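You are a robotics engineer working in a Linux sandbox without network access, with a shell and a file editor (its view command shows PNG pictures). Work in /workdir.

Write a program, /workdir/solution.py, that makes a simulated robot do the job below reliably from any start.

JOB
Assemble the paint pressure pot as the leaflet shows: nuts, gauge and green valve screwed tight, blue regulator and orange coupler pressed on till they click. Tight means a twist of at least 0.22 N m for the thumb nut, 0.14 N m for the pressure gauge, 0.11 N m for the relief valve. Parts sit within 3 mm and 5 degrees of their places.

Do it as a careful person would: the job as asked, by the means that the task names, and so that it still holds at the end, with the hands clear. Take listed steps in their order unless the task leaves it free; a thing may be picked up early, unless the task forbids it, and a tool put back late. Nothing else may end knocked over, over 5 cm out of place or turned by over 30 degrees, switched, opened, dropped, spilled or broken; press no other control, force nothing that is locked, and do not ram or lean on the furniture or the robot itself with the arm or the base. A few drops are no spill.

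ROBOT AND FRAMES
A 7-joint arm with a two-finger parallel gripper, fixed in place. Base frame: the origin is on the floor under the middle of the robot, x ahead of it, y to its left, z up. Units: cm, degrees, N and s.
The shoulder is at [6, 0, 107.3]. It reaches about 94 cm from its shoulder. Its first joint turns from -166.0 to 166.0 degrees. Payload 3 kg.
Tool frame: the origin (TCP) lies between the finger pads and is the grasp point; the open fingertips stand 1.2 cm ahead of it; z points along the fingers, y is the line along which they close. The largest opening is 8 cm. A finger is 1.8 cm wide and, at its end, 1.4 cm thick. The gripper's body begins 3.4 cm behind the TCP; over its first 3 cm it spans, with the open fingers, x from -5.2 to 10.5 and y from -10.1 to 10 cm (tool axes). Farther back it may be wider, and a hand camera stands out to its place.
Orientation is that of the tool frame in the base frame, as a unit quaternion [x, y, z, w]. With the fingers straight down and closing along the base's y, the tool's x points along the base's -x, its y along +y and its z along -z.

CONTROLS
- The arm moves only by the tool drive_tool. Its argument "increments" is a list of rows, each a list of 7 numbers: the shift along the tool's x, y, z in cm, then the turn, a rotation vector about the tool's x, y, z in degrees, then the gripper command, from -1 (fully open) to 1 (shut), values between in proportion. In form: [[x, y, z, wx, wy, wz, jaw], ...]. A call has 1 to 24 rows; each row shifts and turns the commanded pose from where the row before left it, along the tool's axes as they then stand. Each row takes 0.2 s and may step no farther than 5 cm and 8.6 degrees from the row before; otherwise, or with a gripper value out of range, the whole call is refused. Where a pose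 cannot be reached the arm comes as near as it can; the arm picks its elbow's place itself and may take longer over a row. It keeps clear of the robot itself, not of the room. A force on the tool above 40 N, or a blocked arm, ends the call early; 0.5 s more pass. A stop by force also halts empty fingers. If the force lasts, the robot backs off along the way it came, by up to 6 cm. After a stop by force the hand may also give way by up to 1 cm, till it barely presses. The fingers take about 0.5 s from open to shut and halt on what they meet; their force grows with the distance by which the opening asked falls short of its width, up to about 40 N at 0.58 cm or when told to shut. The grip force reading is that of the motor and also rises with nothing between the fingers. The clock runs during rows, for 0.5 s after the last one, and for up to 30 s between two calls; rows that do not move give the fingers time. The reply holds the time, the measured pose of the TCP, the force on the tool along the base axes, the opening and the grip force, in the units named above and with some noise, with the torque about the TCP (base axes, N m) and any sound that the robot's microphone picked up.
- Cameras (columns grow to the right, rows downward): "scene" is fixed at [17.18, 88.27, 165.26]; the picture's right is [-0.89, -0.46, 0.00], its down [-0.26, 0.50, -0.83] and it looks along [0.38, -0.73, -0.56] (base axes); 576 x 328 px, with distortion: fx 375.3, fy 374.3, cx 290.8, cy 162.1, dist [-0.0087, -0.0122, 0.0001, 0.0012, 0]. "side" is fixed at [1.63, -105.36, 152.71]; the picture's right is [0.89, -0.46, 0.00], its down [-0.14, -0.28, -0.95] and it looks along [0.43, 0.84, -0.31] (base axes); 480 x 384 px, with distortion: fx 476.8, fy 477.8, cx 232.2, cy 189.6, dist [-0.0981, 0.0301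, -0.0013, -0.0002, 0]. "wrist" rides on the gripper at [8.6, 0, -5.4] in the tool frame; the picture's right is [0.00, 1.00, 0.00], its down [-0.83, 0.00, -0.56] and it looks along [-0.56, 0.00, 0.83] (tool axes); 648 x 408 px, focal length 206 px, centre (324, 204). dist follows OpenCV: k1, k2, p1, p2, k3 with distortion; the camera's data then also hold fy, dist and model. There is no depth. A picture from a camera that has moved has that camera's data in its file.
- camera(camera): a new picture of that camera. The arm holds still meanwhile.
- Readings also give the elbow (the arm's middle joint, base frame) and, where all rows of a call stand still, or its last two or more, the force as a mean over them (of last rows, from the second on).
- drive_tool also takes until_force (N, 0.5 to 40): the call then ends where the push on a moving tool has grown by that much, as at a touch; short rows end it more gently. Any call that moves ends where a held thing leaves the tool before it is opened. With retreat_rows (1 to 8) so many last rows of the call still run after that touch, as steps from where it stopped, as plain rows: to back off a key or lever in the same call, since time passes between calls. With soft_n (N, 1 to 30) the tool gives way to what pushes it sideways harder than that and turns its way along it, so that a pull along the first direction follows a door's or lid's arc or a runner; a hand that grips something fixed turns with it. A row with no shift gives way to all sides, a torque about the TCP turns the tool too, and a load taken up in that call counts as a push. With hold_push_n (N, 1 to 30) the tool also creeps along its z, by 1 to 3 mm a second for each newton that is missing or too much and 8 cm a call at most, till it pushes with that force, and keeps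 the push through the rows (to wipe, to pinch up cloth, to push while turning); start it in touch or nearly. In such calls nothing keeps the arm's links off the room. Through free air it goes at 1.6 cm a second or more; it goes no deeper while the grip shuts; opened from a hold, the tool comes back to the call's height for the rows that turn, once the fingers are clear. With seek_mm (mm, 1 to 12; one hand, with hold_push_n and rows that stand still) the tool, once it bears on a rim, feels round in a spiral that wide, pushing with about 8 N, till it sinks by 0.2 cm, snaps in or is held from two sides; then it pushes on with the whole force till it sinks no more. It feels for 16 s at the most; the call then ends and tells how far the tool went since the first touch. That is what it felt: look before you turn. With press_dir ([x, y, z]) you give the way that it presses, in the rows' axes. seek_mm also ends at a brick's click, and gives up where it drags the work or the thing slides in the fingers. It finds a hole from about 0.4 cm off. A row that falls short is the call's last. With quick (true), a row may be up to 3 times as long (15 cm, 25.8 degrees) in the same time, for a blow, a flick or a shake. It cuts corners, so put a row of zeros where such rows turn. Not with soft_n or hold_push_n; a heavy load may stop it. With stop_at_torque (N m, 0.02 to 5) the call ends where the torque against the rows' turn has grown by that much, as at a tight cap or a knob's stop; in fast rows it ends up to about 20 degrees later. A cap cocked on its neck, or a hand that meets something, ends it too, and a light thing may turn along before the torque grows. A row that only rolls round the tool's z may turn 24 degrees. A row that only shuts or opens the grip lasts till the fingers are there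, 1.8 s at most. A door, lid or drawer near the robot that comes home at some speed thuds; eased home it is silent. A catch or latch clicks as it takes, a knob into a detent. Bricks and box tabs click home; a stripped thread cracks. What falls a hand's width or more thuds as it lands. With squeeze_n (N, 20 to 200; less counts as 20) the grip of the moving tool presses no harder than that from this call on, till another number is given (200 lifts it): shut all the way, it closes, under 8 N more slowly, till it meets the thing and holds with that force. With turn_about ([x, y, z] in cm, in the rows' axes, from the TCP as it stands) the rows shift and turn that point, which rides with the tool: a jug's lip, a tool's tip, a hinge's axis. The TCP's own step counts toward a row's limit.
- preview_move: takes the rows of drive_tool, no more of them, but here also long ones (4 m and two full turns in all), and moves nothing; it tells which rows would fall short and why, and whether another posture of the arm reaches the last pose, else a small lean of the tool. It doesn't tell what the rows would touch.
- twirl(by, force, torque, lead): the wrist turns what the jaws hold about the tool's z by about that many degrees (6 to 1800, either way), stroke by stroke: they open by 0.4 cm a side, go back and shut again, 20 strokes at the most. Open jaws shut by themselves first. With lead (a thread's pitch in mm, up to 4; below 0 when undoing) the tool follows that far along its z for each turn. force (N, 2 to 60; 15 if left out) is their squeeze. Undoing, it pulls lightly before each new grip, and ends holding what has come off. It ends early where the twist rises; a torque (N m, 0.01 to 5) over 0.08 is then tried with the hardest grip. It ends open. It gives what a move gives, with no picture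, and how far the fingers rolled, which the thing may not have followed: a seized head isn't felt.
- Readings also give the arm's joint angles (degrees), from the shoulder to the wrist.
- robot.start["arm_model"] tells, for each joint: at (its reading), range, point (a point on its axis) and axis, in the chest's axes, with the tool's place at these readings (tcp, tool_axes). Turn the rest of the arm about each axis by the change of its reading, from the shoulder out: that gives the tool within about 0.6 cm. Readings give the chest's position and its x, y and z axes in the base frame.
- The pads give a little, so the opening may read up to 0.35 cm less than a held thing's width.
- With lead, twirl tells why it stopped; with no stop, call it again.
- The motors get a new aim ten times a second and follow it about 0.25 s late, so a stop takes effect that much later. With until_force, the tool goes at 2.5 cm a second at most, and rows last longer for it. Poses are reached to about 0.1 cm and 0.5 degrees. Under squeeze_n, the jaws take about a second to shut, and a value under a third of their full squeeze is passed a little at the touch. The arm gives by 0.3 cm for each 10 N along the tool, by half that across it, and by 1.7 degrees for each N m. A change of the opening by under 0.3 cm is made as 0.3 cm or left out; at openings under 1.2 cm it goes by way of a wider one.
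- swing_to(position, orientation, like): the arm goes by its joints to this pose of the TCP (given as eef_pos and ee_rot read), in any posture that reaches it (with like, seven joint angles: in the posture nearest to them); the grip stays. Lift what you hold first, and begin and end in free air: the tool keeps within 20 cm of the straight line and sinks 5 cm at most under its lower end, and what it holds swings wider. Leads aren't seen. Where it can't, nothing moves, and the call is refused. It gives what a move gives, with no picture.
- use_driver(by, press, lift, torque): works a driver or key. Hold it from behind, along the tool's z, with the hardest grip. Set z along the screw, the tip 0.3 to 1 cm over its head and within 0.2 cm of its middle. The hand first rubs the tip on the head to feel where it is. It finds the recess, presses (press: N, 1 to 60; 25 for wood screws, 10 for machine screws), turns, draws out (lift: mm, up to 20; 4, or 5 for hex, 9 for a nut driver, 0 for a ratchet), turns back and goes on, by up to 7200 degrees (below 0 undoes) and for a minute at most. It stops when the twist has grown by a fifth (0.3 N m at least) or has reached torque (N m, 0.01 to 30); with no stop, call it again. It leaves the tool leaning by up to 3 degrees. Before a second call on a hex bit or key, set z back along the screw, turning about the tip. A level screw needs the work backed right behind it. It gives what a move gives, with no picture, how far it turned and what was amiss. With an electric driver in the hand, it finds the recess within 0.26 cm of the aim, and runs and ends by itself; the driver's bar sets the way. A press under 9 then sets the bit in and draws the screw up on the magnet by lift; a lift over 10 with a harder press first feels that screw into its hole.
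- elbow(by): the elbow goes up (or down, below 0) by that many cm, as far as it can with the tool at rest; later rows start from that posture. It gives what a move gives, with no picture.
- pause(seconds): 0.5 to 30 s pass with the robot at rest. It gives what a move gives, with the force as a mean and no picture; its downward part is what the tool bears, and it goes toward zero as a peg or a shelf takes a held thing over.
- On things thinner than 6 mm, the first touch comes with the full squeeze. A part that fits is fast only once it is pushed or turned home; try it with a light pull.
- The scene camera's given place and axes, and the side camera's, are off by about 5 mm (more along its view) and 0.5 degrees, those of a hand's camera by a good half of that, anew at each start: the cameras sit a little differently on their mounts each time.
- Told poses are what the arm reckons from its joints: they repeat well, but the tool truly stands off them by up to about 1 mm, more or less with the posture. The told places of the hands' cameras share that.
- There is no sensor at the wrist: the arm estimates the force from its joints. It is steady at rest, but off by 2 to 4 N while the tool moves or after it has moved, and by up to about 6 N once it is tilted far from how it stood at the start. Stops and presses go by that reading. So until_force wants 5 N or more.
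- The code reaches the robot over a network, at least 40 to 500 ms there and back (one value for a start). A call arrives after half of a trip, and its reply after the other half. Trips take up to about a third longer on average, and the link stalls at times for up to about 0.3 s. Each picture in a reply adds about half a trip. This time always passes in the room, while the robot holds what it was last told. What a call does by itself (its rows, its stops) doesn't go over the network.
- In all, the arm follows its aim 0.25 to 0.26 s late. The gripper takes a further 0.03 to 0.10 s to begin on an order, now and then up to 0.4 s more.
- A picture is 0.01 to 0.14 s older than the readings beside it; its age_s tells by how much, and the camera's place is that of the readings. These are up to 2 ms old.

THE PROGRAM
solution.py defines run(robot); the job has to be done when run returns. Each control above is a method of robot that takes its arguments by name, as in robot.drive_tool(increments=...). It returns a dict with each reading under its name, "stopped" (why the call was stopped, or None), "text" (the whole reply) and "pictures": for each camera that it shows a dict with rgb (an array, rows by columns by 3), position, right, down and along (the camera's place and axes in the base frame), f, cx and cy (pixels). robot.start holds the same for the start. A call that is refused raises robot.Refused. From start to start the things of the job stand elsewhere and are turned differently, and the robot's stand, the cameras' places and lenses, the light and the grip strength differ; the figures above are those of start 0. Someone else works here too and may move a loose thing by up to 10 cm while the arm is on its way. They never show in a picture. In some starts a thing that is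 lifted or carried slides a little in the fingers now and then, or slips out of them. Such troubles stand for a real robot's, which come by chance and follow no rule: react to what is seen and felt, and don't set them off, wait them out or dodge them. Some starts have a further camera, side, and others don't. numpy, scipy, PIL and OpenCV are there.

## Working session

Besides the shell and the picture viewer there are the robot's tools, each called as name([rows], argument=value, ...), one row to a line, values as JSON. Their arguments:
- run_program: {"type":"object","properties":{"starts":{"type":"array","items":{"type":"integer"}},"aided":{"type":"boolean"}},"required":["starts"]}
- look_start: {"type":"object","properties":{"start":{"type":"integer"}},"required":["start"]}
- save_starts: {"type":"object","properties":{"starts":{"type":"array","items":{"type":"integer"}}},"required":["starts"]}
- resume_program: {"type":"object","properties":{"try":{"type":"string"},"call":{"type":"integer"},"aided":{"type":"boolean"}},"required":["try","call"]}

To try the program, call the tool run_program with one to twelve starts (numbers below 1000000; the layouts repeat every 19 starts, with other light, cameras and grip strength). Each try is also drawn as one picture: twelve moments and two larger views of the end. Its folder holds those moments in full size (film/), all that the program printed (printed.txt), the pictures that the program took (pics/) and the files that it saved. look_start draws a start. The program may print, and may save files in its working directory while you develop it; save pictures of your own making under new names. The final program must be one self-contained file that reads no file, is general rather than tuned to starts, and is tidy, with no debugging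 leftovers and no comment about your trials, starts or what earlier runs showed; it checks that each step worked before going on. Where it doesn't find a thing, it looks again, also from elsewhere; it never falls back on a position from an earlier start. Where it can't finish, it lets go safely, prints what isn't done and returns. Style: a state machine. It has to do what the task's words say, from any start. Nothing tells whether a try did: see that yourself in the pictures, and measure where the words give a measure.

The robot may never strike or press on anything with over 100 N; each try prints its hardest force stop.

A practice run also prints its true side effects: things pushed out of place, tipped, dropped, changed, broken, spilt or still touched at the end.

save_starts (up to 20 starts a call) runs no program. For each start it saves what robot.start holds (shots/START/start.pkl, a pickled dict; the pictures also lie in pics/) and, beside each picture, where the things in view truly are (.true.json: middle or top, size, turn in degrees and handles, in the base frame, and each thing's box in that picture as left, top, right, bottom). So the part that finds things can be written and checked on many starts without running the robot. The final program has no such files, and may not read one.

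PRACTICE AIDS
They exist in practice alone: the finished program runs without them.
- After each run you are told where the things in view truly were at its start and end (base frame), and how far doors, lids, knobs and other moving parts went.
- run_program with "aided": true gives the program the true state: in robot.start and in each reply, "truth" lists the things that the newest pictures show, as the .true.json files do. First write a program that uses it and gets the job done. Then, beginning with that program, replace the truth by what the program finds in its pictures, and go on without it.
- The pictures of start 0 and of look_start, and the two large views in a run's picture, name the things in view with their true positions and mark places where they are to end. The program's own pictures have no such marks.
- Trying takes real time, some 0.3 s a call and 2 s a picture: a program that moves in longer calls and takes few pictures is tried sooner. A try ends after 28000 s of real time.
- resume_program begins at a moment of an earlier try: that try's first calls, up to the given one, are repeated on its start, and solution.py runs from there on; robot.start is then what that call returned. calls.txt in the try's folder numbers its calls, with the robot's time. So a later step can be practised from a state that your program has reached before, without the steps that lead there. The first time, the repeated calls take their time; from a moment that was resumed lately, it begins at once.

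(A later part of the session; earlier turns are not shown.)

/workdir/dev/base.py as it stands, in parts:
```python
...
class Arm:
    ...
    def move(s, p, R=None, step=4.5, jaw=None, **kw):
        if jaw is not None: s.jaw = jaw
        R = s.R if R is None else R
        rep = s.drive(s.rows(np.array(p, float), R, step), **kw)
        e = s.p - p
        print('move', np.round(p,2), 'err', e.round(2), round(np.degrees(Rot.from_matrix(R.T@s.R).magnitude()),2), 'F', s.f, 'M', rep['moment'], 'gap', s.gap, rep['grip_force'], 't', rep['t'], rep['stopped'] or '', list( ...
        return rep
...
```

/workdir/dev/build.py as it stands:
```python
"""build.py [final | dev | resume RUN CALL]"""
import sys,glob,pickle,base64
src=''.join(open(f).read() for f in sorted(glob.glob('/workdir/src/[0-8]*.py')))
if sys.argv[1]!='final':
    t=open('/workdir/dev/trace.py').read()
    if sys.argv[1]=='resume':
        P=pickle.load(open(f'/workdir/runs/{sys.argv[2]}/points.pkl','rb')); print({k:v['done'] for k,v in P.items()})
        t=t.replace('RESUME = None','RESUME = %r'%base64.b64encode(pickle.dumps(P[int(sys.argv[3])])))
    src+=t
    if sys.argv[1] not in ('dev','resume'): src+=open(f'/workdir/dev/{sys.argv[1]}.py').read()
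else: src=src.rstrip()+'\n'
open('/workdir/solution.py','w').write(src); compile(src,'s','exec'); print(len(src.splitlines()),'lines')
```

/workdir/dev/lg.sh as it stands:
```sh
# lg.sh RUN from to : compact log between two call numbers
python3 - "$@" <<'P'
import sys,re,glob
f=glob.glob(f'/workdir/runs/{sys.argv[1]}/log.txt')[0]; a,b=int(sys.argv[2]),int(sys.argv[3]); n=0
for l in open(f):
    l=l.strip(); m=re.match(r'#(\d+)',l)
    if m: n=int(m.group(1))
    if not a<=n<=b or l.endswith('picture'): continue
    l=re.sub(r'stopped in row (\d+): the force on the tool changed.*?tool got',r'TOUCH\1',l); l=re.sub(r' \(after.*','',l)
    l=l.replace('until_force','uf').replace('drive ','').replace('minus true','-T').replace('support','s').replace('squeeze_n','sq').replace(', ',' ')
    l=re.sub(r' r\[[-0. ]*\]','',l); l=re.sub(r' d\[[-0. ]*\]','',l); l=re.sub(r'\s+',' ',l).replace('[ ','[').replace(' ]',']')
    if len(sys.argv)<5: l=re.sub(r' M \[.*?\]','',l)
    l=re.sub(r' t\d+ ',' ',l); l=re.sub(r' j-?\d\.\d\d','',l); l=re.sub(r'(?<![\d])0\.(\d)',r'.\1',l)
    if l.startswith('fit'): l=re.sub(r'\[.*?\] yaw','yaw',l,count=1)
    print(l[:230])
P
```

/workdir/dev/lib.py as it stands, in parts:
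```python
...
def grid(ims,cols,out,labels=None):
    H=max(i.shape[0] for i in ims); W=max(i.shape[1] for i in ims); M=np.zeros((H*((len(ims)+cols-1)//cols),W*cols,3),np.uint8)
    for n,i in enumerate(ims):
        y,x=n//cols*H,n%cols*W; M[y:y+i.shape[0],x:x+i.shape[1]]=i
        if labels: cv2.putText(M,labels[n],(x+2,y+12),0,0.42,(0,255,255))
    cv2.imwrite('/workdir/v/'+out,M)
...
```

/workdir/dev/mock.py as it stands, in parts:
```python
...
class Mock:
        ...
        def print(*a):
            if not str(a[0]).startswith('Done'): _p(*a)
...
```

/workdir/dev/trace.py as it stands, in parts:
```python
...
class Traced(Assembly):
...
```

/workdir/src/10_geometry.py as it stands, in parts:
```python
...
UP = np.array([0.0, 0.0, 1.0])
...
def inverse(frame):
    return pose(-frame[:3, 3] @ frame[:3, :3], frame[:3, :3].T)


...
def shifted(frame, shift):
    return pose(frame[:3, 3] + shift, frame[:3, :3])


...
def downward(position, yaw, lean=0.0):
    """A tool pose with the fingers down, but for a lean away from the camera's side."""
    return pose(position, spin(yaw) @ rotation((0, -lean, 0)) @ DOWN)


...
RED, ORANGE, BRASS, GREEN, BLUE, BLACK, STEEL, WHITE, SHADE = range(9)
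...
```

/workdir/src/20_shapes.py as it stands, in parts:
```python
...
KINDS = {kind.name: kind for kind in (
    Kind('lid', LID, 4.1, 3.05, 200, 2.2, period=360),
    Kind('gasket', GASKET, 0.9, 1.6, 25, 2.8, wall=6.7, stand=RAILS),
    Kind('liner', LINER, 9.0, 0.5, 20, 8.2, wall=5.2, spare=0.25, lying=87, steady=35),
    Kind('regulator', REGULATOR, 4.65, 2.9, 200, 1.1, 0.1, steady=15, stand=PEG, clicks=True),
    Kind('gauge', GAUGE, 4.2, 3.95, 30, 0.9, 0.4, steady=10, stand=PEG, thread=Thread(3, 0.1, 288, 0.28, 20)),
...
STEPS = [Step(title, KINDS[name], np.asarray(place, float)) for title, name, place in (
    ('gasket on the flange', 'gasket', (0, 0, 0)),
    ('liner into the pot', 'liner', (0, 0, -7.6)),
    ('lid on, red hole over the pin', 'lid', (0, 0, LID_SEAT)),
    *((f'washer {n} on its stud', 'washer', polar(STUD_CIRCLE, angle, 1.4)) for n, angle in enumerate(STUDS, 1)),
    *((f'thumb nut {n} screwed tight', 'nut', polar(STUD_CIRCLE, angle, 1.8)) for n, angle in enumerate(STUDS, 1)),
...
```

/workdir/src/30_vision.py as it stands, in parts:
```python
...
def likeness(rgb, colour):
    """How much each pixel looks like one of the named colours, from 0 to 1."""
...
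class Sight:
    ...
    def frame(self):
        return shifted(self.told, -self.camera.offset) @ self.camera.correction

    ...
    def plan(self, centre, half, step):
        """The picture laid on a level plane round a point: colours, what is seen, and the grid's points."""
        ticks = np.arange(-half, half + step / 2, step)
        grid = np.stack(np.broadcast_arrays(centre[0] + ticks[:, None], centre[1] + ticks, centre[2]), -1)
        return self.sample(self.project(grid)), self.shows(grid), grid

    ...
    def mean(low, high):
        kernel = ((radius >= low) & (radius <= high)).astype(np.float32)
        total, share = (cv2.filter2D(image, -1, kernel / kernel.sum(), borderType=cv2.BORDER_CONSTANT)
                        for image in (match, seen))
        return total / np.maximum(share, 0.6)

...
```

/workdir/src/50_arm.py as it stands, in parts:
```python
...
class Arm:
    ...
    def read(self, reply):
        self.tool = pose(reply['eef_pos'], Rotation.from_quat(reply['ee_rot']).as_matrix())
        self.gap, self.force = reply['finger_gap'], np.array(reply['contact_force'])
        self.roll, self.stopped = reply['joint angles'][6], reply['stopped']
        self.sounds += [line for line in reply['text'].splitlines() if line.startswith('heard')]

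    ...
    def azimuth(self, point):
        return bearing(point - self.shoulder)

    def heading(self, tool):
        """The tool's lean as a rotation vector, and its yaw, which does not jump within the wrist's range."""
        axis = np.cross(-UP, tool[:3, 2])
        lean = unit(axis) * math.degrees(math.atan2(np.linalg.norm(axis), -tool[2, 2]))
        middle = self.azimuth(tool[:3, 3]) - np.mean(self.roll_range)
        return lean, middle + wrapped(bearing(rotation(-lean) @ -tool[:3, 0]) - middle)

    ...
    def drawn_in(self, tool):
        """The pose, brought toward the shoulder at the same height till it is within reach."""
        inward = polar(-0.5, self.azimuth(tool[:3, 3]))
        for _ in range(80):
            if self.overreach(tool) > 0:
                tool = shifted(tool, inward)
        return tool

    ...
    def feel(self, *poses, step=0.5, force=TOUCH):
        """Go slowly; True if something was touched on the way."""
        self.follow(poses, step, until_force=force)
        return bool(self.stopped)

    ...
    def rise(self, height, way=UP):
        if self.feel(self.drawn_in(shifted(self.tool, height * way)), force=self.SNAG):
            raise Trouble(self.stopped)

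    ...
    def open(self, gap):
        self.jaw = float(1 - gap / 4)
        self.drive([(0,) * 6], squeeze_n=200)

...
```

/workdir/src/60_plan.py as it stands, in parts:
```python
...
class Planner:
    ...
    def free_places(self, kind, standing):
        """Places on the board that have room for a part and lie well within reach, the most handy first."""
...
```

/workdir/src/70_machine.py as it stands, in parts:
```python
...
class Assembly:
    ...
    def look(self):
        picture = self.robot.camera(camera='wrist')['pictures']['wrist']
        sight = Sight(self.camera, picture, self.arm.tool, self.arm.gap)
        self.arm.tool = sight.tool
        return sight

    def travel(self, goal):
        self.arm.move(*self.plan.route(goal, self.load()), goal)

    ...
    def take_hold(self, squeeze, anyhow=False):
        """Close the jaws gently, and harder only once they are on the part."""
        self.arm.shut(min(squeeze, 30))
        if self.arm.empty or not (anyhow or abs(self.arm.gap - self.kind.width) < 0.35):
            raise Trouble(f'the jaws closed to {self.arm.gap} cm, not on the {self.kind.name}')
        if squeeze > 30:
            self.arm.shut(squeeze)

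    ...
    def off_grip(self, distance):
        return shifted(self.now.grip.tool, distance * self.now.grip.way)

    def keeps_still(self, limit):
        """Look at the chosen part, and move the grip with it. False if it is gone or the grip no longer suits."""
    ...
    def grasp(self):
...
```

View /workdir/v/t18.png

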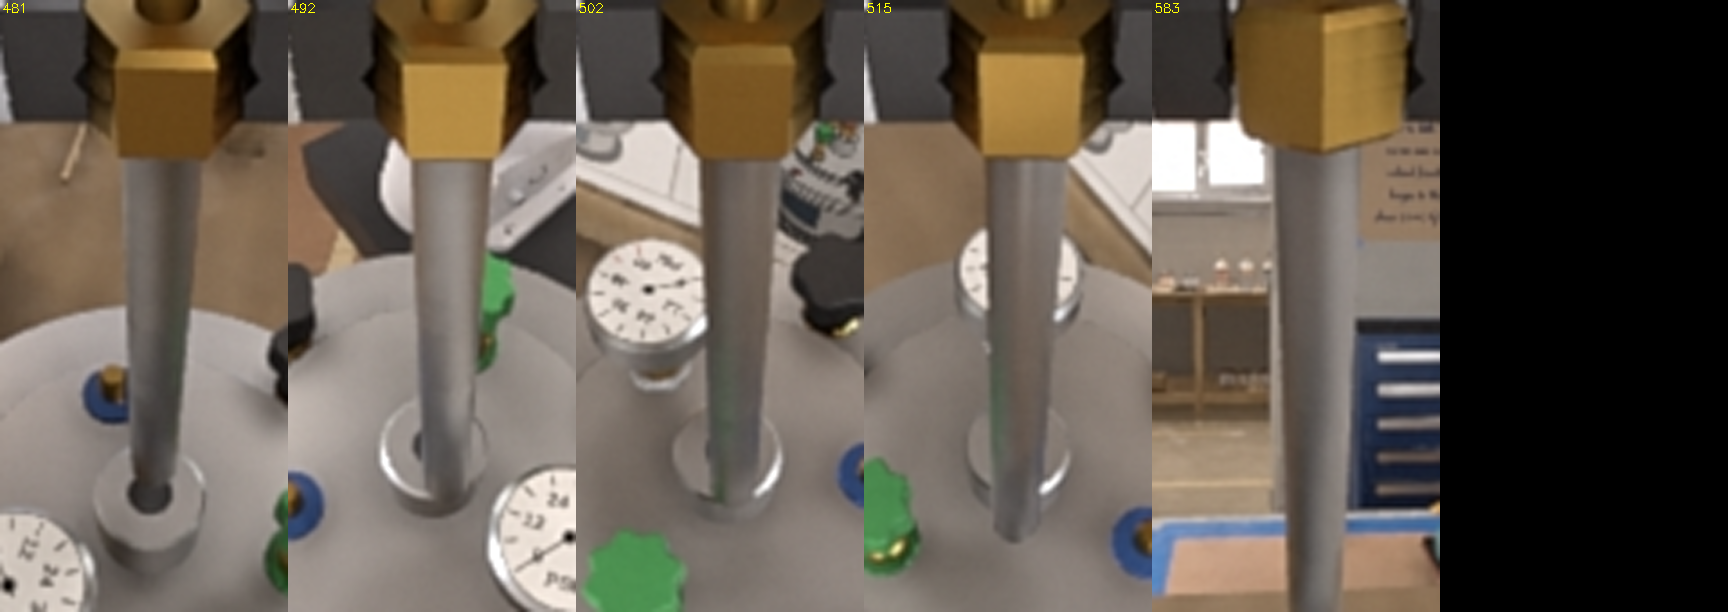

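```bash
cd /workdir; for r in 037_start203 037_start208; do grep -n "== .* pickup tube" runs/$r/log.txt | head -20; done; a=$(grep "== grasp pickup tube" runs/037_start203/log.txt | head -1 | sed 's/.*#\([0-9]*\),.*/\1/'); bash dev/lg.sh 037_start203 $a $((a+24)) m
```

```text
686:== choose pickup tube through the lid (after #427, t 907, cpu 16)
687:== approach pickup tube through the lid (after #427, t 907, cpu 16)
692:== grasp pickup tube through the lid (after #429, t 912, cpu 17)
701:== carry pickup tube through the lid (after #436, t 924, cpu 17)
706:== insert pickup tube through the lid (after #438, t 929, cpu 17)
715:== release pickup tube through the lid (after #446, t 945, cpu 17)
718:== verify pickup tube through the lid (after #448, t 948, cpu 17)
739:== choose pickup tube through the lid (after #465, t 879, cpu 17)
740:== approach pickup tube through the lid (after #465, t 879, cpu 17)
745:== grasp pickup tube through the lid (after #467, t 883, cpu 17)
754:== carry pickup tube through the lid (after #474, t 893, cpu 17)
759:== insert pickup tube through the lid (after #476, t 897, cpu 18)
767:== release pickup tube through the lid (after #483, t 911, cpu 18)
770:== verify pickup tube through the lid (after #485, t 914, cpu 18)
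part True [54.11 10.23 97.54] yaw 45.0 tilt .0 | -T [.01 -.07 -.11] yaw .0 true tilt 0
GRIP detours 0 opening 3.5 slant 0 way [0. 0. 1.]
== grasp pickup tube through the lid
#430 n3 d[-.01 -.02 4.95] -> [54.1 10.15 114.83] F [.3 .5 .9] M [-.08 .08 .15] gap 3.53 J7 42.1
part True [54.08 10.23 97.54] yaw 45.0 tilt .0 | -T [-.02 -.07 -.11] yaw .0 true tilt 0
#432 n7 d[.04 .06 3.42] uf=7 -> [54.06 10.24 111.33] F [.5 .5 1.2] M [-.15 .12 .22] gap 3.53 J7 41.9
#433 n4 d[-.02 0. .54] uf=7 -> [54.09 10.23 110.78] F [.5 .5 1.4] M [-.06 .07 .1] gap 3.53 J7 42.3
#434 n1 sq=30 -> [54.09 10.23 110.81] F [.4 .7 1.6] M [-.07 .07 .1] gap 2.14 J7 42.3
#435 n1 sq=200 -> [54.09 10.22 110.8] F [.5 .6 1.6] M [-.08 .08 .09] gap 1.93 J7 42.3
#436 n12 d[.04 0. -5.7] uf=13 -> [54.09 10.22 116.44] F [-.8 1.0 -.7] M [-.19 -.06 -.07] gap 1.93 J7 42.3
== carry pickup tube through the lid
#437 n17 d[31.41 8.25 -10.05] r[-0. -0. 1.] -> [31.43 33.38 126.55] F [-.3 -.2 .5] M [-.13 -.01 .18] gap 1.93 J7 75.7
held True change [-.02 -0. -.04] [.13 -.22 -0.] [31.44 33.35 113.25] yaw 43.7 tilt .3 | -T [.01 -.06 -.2] yaw .0 true tilt 0
fit CLOSED_LID yaw 43.7 tilt .0 moved [.03 -.01 .03] s .98 count 199
== insert pickup tube through the lid
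#439 n1 d[-.04 .14 .19] uf=7 -> [31.56 33.57 126.33] F [-.6 -.2 .2] M [-.04 .09 .1] gap 1.93 J7 75.8
#440 n1 d[-.03 -.1 .22] uf=7 -> [31.59 33.42 126.13] F [-1.0 .1 .5] M [-.06 -.03 .08] gap 1.93 J7 75.6
#441 n1 d[.07 .02 .27] uf=7 -> [31.45 33.4 125.92] F [-.7 .0 .5] M [-.03 .04 .12] gap 1.93 J7 75.6
#442 n1 d[-.03 .11 .31] uf=7 -> [31.55 33.56 125.5] F [-.6 .0 .4] M [-.05 .09 .13] gap 1.93 J7 76.2
#443 n8 d[-0. 0. .74] uf=5 -> [31.55 33.54 124.86] F [-.1 -.2 .7] M [.02 .02 .16] gap 1.93 J7 76.1
#444 n24 d[-.01 .02 9.47] uf=7 -> [31.5 33.52 115.46] F [-.3 -.3 1.0] M [-.11 .03 .21] gap 1.93 J7 75.3
#445 n4 d[-0. 0. 1.58] uf=7 -> [31.49 33.48 113.87] F [-.1 .0 .7] M [-.26 .04 .09] gap 1.93 J7 75.3
#446 n7 d[-0. 0. .66] uf=5 -> [31.51 33.49 113.39] F [.0 -2.9 2.7] M [-.13 .06 .23] gap 1.93 J7 75.3
== release pickup tube through the lid
#447 n1 sq=200 -> [31.48 33.5 113.33] F [.1 1.0 2.9] M [-.15 .13 .11] gap 3.53 J7 75.4
#448 n9 d[.01 -.01 -4.5] uf=13 -> [31.46 33.53 117.78] F [-.1 .1 -.1] M [-.14 .0 .08] gap 3.53 J7 76.0
== verify pickup tube through the lid
fit CLOSED_LID yaw 43.5 tilt .0 moved [-0. -.01 -.02] s .92 count 160
fit TUBE yaw 43.5 tilt .0 moved [.03 -.01 -.15] s .83 count 29
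fit TUBE yaw 43.5 tilt .0 moved [0. .01 -.13] s .79 count 24
fit TUBE yaw 43.5 tilt .0 moved [.15 -.01 .08] s .19 count 32
seated True seat | -T [.08 -.09 -.11] yaw .0 true tilt 0
fit CLOSED_LID yaw 43.5 tilt .0 moved [-0. -0. -.01] s .92 count 160
Done: pickup tube through the lid.
== choose orange coupler clicked on
== approach orange coupler clicked on
#450 n13 d[-16.33 -13.27 9.57] r[-0. -0. -2.] -> [38.54 13.66 108.22] F [.0 .5 -1.0] M [-.02 .09 .15] gap 3.53 J7 51.1
part True [38.53 13.74 97.54] yaw 45.0 tilt .0 | -T [.03 -.06 -.03] yaw .0 true tilt 0
GRIP detours 0 opening 3.3 slant 0 way [0. 0. 1.]
== grasp orange coupler clicked on
#452 n3 d[.01 .04 5.01] -> [38.59 13.71 103.21] F [-.6 -.3 -.3] M [-.03 .06 .07] gap 3.53 J7 51.0
part True [38.53 13.74 97.54] yaw 45.0 tilt .0 | -T [.03 -.06 -.03] yaw .0 true tilt 0
```

```bash
cd /workdir; cat > dev/t19.py <<'E'
exec(open('/workdir/dev/lib.py').read())
# first pictures with the tube in hand, by run
def tubepics(run):
    out=[]
    for p in sorted(glob.glob(f'{run}/pics/*_wrist.png'),key=lambda p:int(os.path.basename(p).split('_')[0])):
        rgb=cv2.imread(p)[...,::-1].astype(np.float32)
        if likeness(np.ascontiguousarray(rgb[262:280,312:336]),BRASS).mean()>0.5 and likeness(np.ascontiguousarray(rgb[215:245,320:328]),STEEL).mean()>0.6: out.append(p)
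    return out
if __name__=='__main__':
    ims,labs=[],[]
    for run in sorted(glob.glob('/workdir/runs/03[67]_*')):
        P=tubepics(run); print(run[-12:],[os.path.basename(p)[:3] for p in P])
        if P:
            im=cv2.imread(P[0])[135:300,299:349]; ims.append(np.ascontiguousarray(cv2.resize(im,None,fx=2.8,fy=2.8,interpolation=cv2.INTER_CUBIC)[::-1,::-1])); labs.append(run[-3:]+' '+os.path.basename(P[0])[:3])
    grid(ims,7,'t19.png',labs)
E
python3 dev/t19.py
```

```text
036_start200 ['133', '178', '518']
036_start201 ['129', '171']
036_start202 ['116', '138', '160']
036_start203 ['111', '134', '156', '481', '492', '502', '515', '583']
036_start204 ['113', '517']
036_start205 ['141', '163', '185', '527']
036_start206 ['119', '140', '163', '484']
036_start207 ['126', '149', '171', '494']
036_start208 ['125', '148', '169', '530', '540', '552', '590', '597', '609', '620', '631']
036_start209 ['127', '150', '170', '492']
036_start210 ['171', '192', '223', '557']
036_start211 ['112', '134', '155', '507']
037_start203 ['122', '163', '491']
037_start208 ['142', '164', '184', '526']
```

View /workdir/v/t19.png

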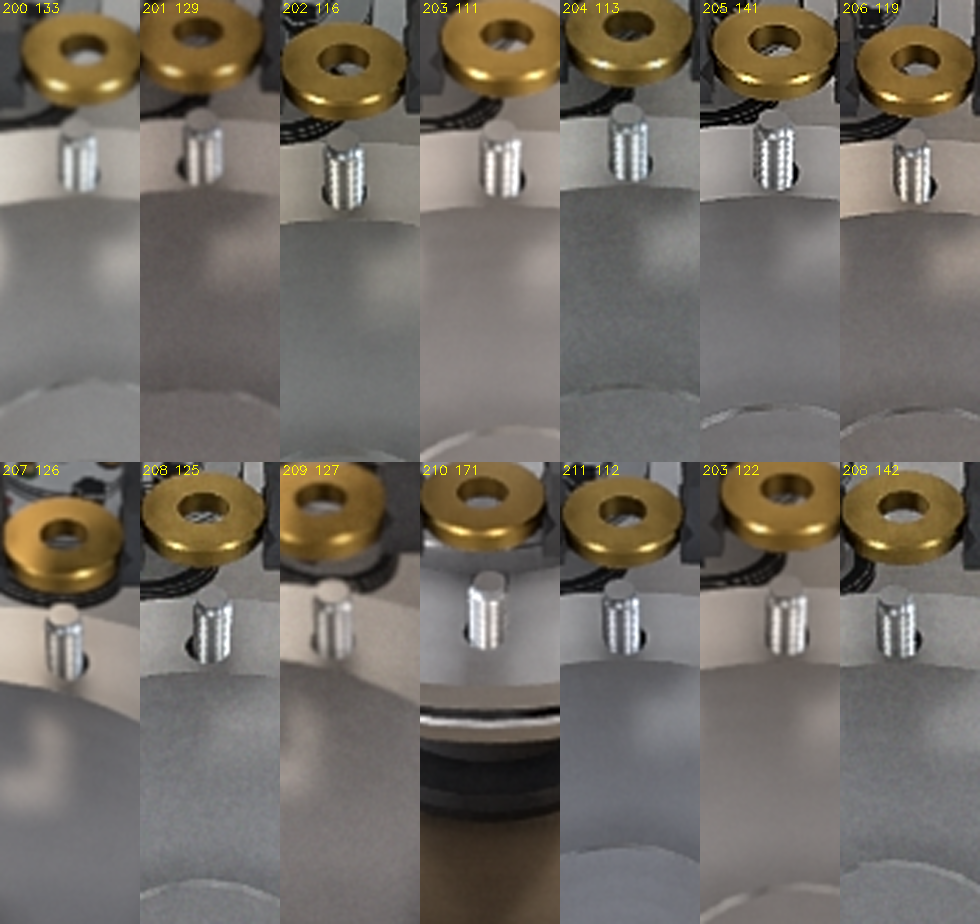

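```bash
cd /workdir; sed -i 's/        rgb=cv2.imread(p)/        if int(os.path.basename(p).split("_")[0])<400: continue\n        rgb=cv2.imread(p)/; s/\[135:300,299:349\]/[130:300,296:352]/; s/fx=2.8,fy=2.8/fx=3.2,fy=3.2/; s/grid(ims,7/grid(ims,6/' dev/t19.py; python3 dev/t19.py | tail -3
```

```text
036_start211 ['507']
037_start203 ['491']
037_start208 ['526']
```

View /workdir/v/t19.png

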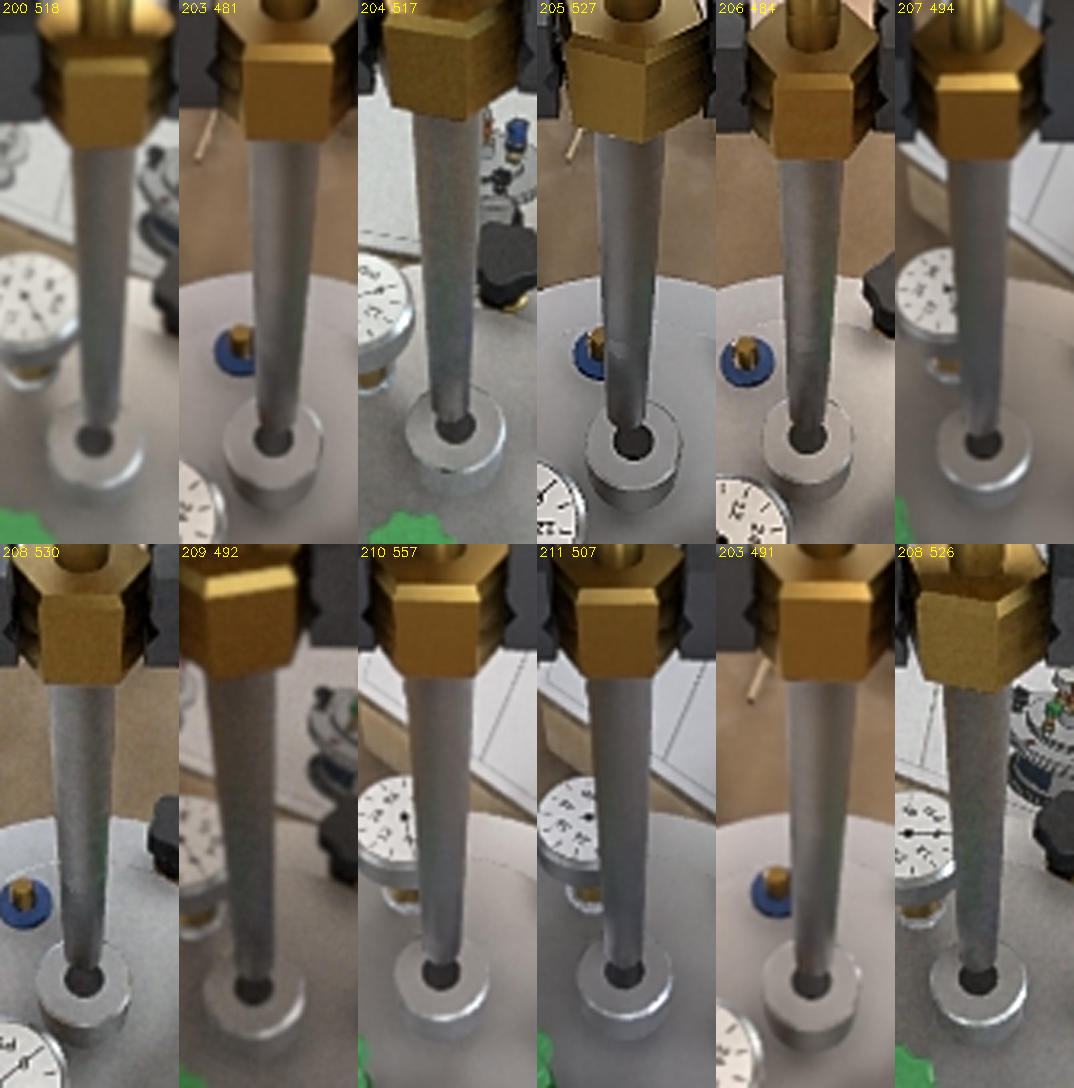

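```bash
cd /workdir; cat > dev/t20.py <<'E'
import glob,re
for f in sorted(glob.glob('/workdir/runs/*/log.txt')):
    L=open(f).read().split('\n== ')
    for b in L:
        if b.startswith('insert pickup'):
            seek=[l for l in b.splitlines() if 'seek_mm' in l]
            print(f.split('/')[3],'seek' if seek else '-','FAIL' if 'INSERT:' in b else '', re.sub(r'.*J7 \S+','',seek[0])[:150] if seek else '')
E
python3 dev/t20.py | awk '{ if ($2=="-" && $3=="") n++; else print } END {print n, "plain"}'
```

```text
019_start58 seek   
021_start69 seek   
022_start72 seek   
022_start76 seek FAIL  
032_start175 seek   
33 plain
```

```bash
cd /workdir; for r in 022_start76 032_start175 021_start69; do echo "#### $r"; a=$(grep "== carry pickup tube" runs/$r/log.txt | head -1 | sed 's/.*#\([0-9]*\),.*/\1/'); bash dev/lg.sh $r $a $((a+13)) m | grep -v "^part\|^GRIP"; done; a=$(grep "== carry pickup tube" runs/022_start76/log.txt | sed -n 2p | sed 's/.*#\([0-9]*\),.*/\1/'); bash dev/lg.sh 022_start76 $a $((a+9)) m
```

```text
#### 022_start76
#327 n12 d[.01 .04 -5.7] uf=13 -> [60.5 -21.07 116.48] F [.3 .5 -1.1] M [.04 -.08 .02] gap 2.14 J7 -37.2
== carry pickup tube through the lid
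#328 n8 d[-1.81 6.31 -11.69] r[0. 0. -3.] -> [60.59 -14.43 128.17] F [.4 -1.2 .7] M [.23 -.06 .13] gap 4.54 J7 -33.3 heard: thud thud
#329 n1 sq=200 -> [60.59 -14.44 128.17] F [.4 -1.1 .7] M [.23 -.06 .14] gap .0 J7 -33.3
CARRY: practice drop of the tube
== recover pickup tube through the lid
#330 n3 -> [60.59 -14.44 128.17] F [.4 -1.2 .7] M [.23 -.06 .13] gap .0 J7 -33.3
#331 n1 sq=200 -> [60.58 -14.44 128.17] F [.3 -1.2 .6] M [.23 -.07 .13] gap 3.6 J7 -33.3
#332 n8 d[.01 .03 -4.] uf=13 -> [60.53 -14.47 132.13] F [.5 -.3 -.8] M [.13 -.02 .09] gap 3.6 J7 -33.7
== choose pickup tube through the lid
== search pickup tube through the lid
#333 n7 d[-3.15 -.86 15.13] r[-3. 11. 33.] -> [62.42 -14.88 116.81] F [-.3 -.3 .0] M [.14 .02 .05] gap 3.6 J7 -1.4
KNOWN 0 [-2.1 -21.6 .9] tilt 88 | -T [.24 -.04 .07] yaw .0 true tilt 88;
== choose pickup tube through the lid
== examine pickup tube through the lid
#335 n7 d[2.56 3.75 2.82] r[1. -0. -4.] -> [60.31 -10.49 114.56] F [.2 -.6 1.1] M [.13 .05 .22] gap 3.6 J7 -.4
#337 n12 d[.15 2.16 -.04] r[13. 0. -74.] -> [59.31 -8.45 114.66] F [.2 -2.1 .7] M [.31 -.1 .01] gap 3.6 J7 -66.2
#339 n22 d[.18 -2.72 .09] r[-17. -0. 144.] -> [58.75 -12.07 114.53] F [.9 1.7 -.5] M [-.21 .09 .04] gap 3.6 J7 61.7
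KNOWN 1 [-2.2 -21.6 .9] tilt 88 | -T [.13 .02 .05] yaw .0 true tilt 88;
== choose pickup tube through the lid
== approach pickup tube through the lid
#### 032_start175
#459 n12 d[0. 0. -5.7] uf=13 -> [54.19 24.36 116.47] F [-.3 .6 -1.0] M [-.24 .16 -.23] gap 1.92 J7 -63.8
== carry pickup tube through the lid
#460 n17 d[-23.01 23.32 -10.22] r[0. 0. 1.] -> [31.07 47.54 126.65] F [.5 1.3 -1.4] M [-.37 .07 -.16] gap 1.92 J7 -28.4
held True change [-.07 -.2 -.01] [-.03 .64 0.] [31.02 47.38 113.49] yaw 44.1 tilt .6 | -T [.07 -.07 -.06] yaw .0 true tilt 0
fit CLOSED_LID yaw 43.7 tilt .0 moved [.02 .03 .02] s .99 count 204
== insert pickup tube through the lid
#462 n1 d[-.1 .03 .37] uf=7 -> [30.96 47.64 126.36] F [.8 1.1 -.7] M [-.27 .17 .02] gap 1.92 J7 -27.9
#463 n1 d[-.04 -.09 .29] uf=7 -> [31.1 47.69 126.06] F [.4 .6 -.5] M [-.3 .15 .11] gap 1.92 J7 -27.9
#464 n1 d[.02 .05 .24] uf=7 -> [31.09 47.69 125.85] F [.0 .5 -.8] M [-.34 .09 .21] gap 1.92 J7 -28.0
#465 n1 d[.02 .04 .28] uf=7 -> [31.07 47.71 125.51] F [-.7 .9 .0] M [-.41 -.11 .16] gap 1.92 J7 -28.2
#466 n8 d[.01 0. .79] uf=5 -> [31.05 47.68 125.21] F [-.8 .3 .4] M [-.45 -.08 .15] gap 1.92 J7 -28.3 TOUCH7
#467 n4 hold_push_n=4 seek_mm=3 -> [31.22 47.63 118.91] F [-.4 .3 -.9] M [-.36 .06 -.11] gap 1.92 J7 -29.0
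#468 n13 d[.07 .01 5.14] uf=7 -> [31.18 47.6 113.69] F [-2.7 3.0 .1] M [-.51 -.08 -.04] gap 1.92 J7 -28.9
#469 n6 d[.01 0. .52] uf=5 -> [31.15 47.59 113.43] F [-.8 .7 .0] M [-.45 -.14 .01] gap 1.92 J7 -28.8 TOUCH6
== release pickup tube through the lid
#470 n1 sq=200 -> [31.23 47.51 113.43] F [-.1 .4 .0] M [-.47 .01 -.01] gap 3.51 J7 -28.9
#471 n9 d[-.06 -.01 -4.5] uf=13 -> [31.21 47.56 117.92] F [-.8 1.0 -2.0] M [-.39 -.02 -.13] gap 3.51 J7 -29.0
== verify pickup tube through the lid
fit CLOSED_LID yaw 43.8 tilt .0 moved [-0. -.03 -.02] s .90 count 172
fit TUBE yaw 43.8 tilt .0 moved [.05 -.03 -0.] s .88 count 26
fit TUBE yaw 43.8 tilt .0 moved [.1 -.17 .12] s .86 count 28
fit TUBE yaw 43.8 tilt .0 moved [.14 -.17 -.11] s .32 count 28
seated True seat | -T [-.02 .04 -.05] yaw .0 true tilt 0
fit CLOSED_LID yaw 43.8 tilt .0 moved [-0. -0. -0.] s .90 count 172
Done: pickup tube through the lid.
== choose orange coupler clicked on
== approach orange coupler clicked on
#### 021_start69
#263 n12 d[-.02 .02 -5.7] uf=13 -> [64.8 20.84 116.44] F [-1.7 -1.2 -.9] M [.27 -.13 -.36] gap 1.93 J7 -69.0
== carry pickup tube through the lid
#264 n7 d[-2.35 2.33 -11.76] -> [62.44 23.16 128.24] F [.1 -.3 .9] M [.02 -.09 .03] gap 4.54 J7 -65.9 heard: thud thud
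#265 n1 sq=200 -> [62.45 23.15 128.22] F [.0 -.2 .9] M [.04 -.11 .04] gap .0 J7 -66.0
CARRY: practice drop of the tube
== recover pickup tube through the lid
#266 n1 sq=200 -> [62.45 23.15 128.23] F [.0 -.4 .7] M [.03 -.1 .04] gap 3.6 J7 -66.0
#267 n8 d[-.02 -.01 -4.] uf=13 -> [62.44 23.17 132.25] F [-.1 -.5 .2] M [.05 -.17 -.08] gap 3.6 J7 -65.5
== choose pickup tube through the lid
== search pickup tube through the lid
#268 n11 d[-2.63 -1.71 15.25] r[-6. 10. 68.] -> [64.18 23.78 116.68] F [-.6 -1.7 -.4] M [.21 -.04 -.04] gap 3.6 J7 1.6
== choose pickup tube through the lid
== examine pickup tube through the lid
#270 n9 d[4.37 -9.74 3.12] r[-2. 0. 9.] -> [62.59 12.96 114.58] F [-.4 -1.0 .3] M [.24 -.05 .23] gap 3.6 J7 .1
#272 n12 d[.1 2.17 -.02] r[14. 0. -74.] -> [60.87 14.5 114.62] F [-1.8 -1.6 -.6] M [.24 -.37 -.01] gap 3.6 J7 -66.1
#274 n22 d[.2 -2.78 .04] r[-18. -0. 144.] -> [61.88 10.92 114.62] F [-1.0 -.6 -1.2] M [.23 -.04 -.1] gap 3.6 J7 62.1
== choose pickup tube through the lid
== approach pickup tube through the lid
#276 n24 d[4.26 -6.68 -4.95] r[-29. -25. -127.] -> [55.68 1.61 114.72] F [.6 -1.8 .3] M [.4 -.03 .0] gap 3.6 J7 -102.9
#372 n12 d[4.11 -.01 -3.95] uf=13 -> [65.71 47.32 104.89] F [.0 2.8 -3.1] M [-.13 -.22 -.33] gap 2.21 J7 -77.7
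== carry pickup tube through the lid
#373 n24 d[41.3 19.85 -20.09] r[0. -71. 62.] -> [60.45 12.87 129.66] F [1.5 .8 -1.7] M [.16 .15 .21] gap 2.21 J7 -93.4
#374 n4 d[3.56 .14 1.02] r[-2. -4. 4.] -> [60.36 10.98 126.6] F [.0 -.6 -.4] M [.19 -.16 .14] gap 2.21 J7 -95.3
held True change [-.18 -1.43 .02] [.39 5.95 .02] [60.27 10.13 113.35] yaw 88.7 tilt 5.8 | -T [-.07 -.95 -.03] yaw .0 true tilt 3
fit CLOSED_LID yaw -.8 tilt .0 moved [-.01 .12 .03] s .90 count 61
== insert pickup tube through the lid
#376 n1 d[.04 -.25 .28] r[-0. -6. -1.] uf=7 -> [60.62 11.11 126.44] F [.7 .4 -1.2] M [.24 -.03 .18] gap 2.21 J7 -98.7
#377 n1 d[.22 .02 .22] uf=7 -> [60.68 11.07 126.06] F [.0 .7 .3] M [.0 .03 .23] gap 2.21 J7 -99.0
#378 n1 d[.09 .08 .16] uf=7 -> [60.55 11.16 125.9] F [1.5 -.2 -.9] M [.16 .08 .4] gap 2.21 J7 -99.5
#379 n1 d[.22 -.06 .16] uf=7 -> [60.6 11.18 125.62] F [.9 .4 -1.2] M [.1 .02 .27] gap 2.21 J7 -99.4
#380 n9 d[.62 .01 .56] uf=5 -> [60.59 11.12 124.83] F [.4 .9 -.8] M [.24 .02 .14] gap 2.21 J7 -100.2
#381 n24 d[6.99 .12 6.32] uf=7 -> [60.6 11.03 122.67] F [.0 .6 .7] M [.05 -.03 .19] gap 2.21 J7 -102.2 TOUCH8
```

```bash
cd /workdir; cp -r src src_036; cat > dev/tubelook.py <<'E'

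def _choose(s):
    arm, world, kind = s.arm, s.world, KINDS['tube']
    world.done = []
    STEPS[:] = [st for st in STEPS if st.kind is kind]
    part = s.now.part = next(p for p in world.loose if p.kind is kind)
    for n, lean in enumerate((0, 4, -4, 10, -9)):
        s.at = 'find'
        grip = s.now.grip = s.plan.grasp(part, s.step)
        yaw = arm.heading(grip.tool)[1] + (0, 30, -45, 15, 0)[n]
        s.now.grip = grip._replace(tool=downward(part.frame[:3, 3] + kind.grip * UP, yaw, lean))
        arm.jaw = 1 - grip.opening / 4
        s.travel(arm.drawn_in(s.off_grip(5)))
        if not s.keeps_still(3): break
        arm.feel(s.off_grip(0.6)); arm.feel(s.now.grip.tool, step=0.15)
        s.take_hold(200, True)
        at = arm.tool
        s.now.held = inverse(arm.tool) @ part.frame
        s.now.held[1, 3] = (inverse(s.now.grip.tool) @ part.frame)[1, 3]
        world.loose.remove(part)
        arm.feel(shifted(at, 5.7 * UP), force=13)
        s.at = f'tube {lean} lifted'; s.look()
        arm.move(shifted(at, 15 * UP))
        s.at = f'tube {lean} high'; s.look()
        places = s.plan.free_places(KINDS['regulator'], True)
        for k, (h, turn) in enumerate(((4, 0), (10, 90 * (-1) ** n))):
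            tool = arm.drawn_in(downward(places[5 * n + 3 * k] + (kind.grip + h) * UP, arm.azimuth(places[0]) + turn))
            s.travel(tool)
            s.at = f'tube {lean} free{k}'; s.look()
        if arm.empty: break
        s.travel(shifted(at, 7 * UP))
        if arm.feel(shifted(at, 1 * UP)): break
        arm.feel(at, step=0.12, force=5)
        s.now.held = None; world.loose.append(part)
        arm.open(kind.opening); arm.rise(5)
    return None
Traced.choose = _choose
E
python3 dev/build.py tubelook
```

```text
2102 lines
```

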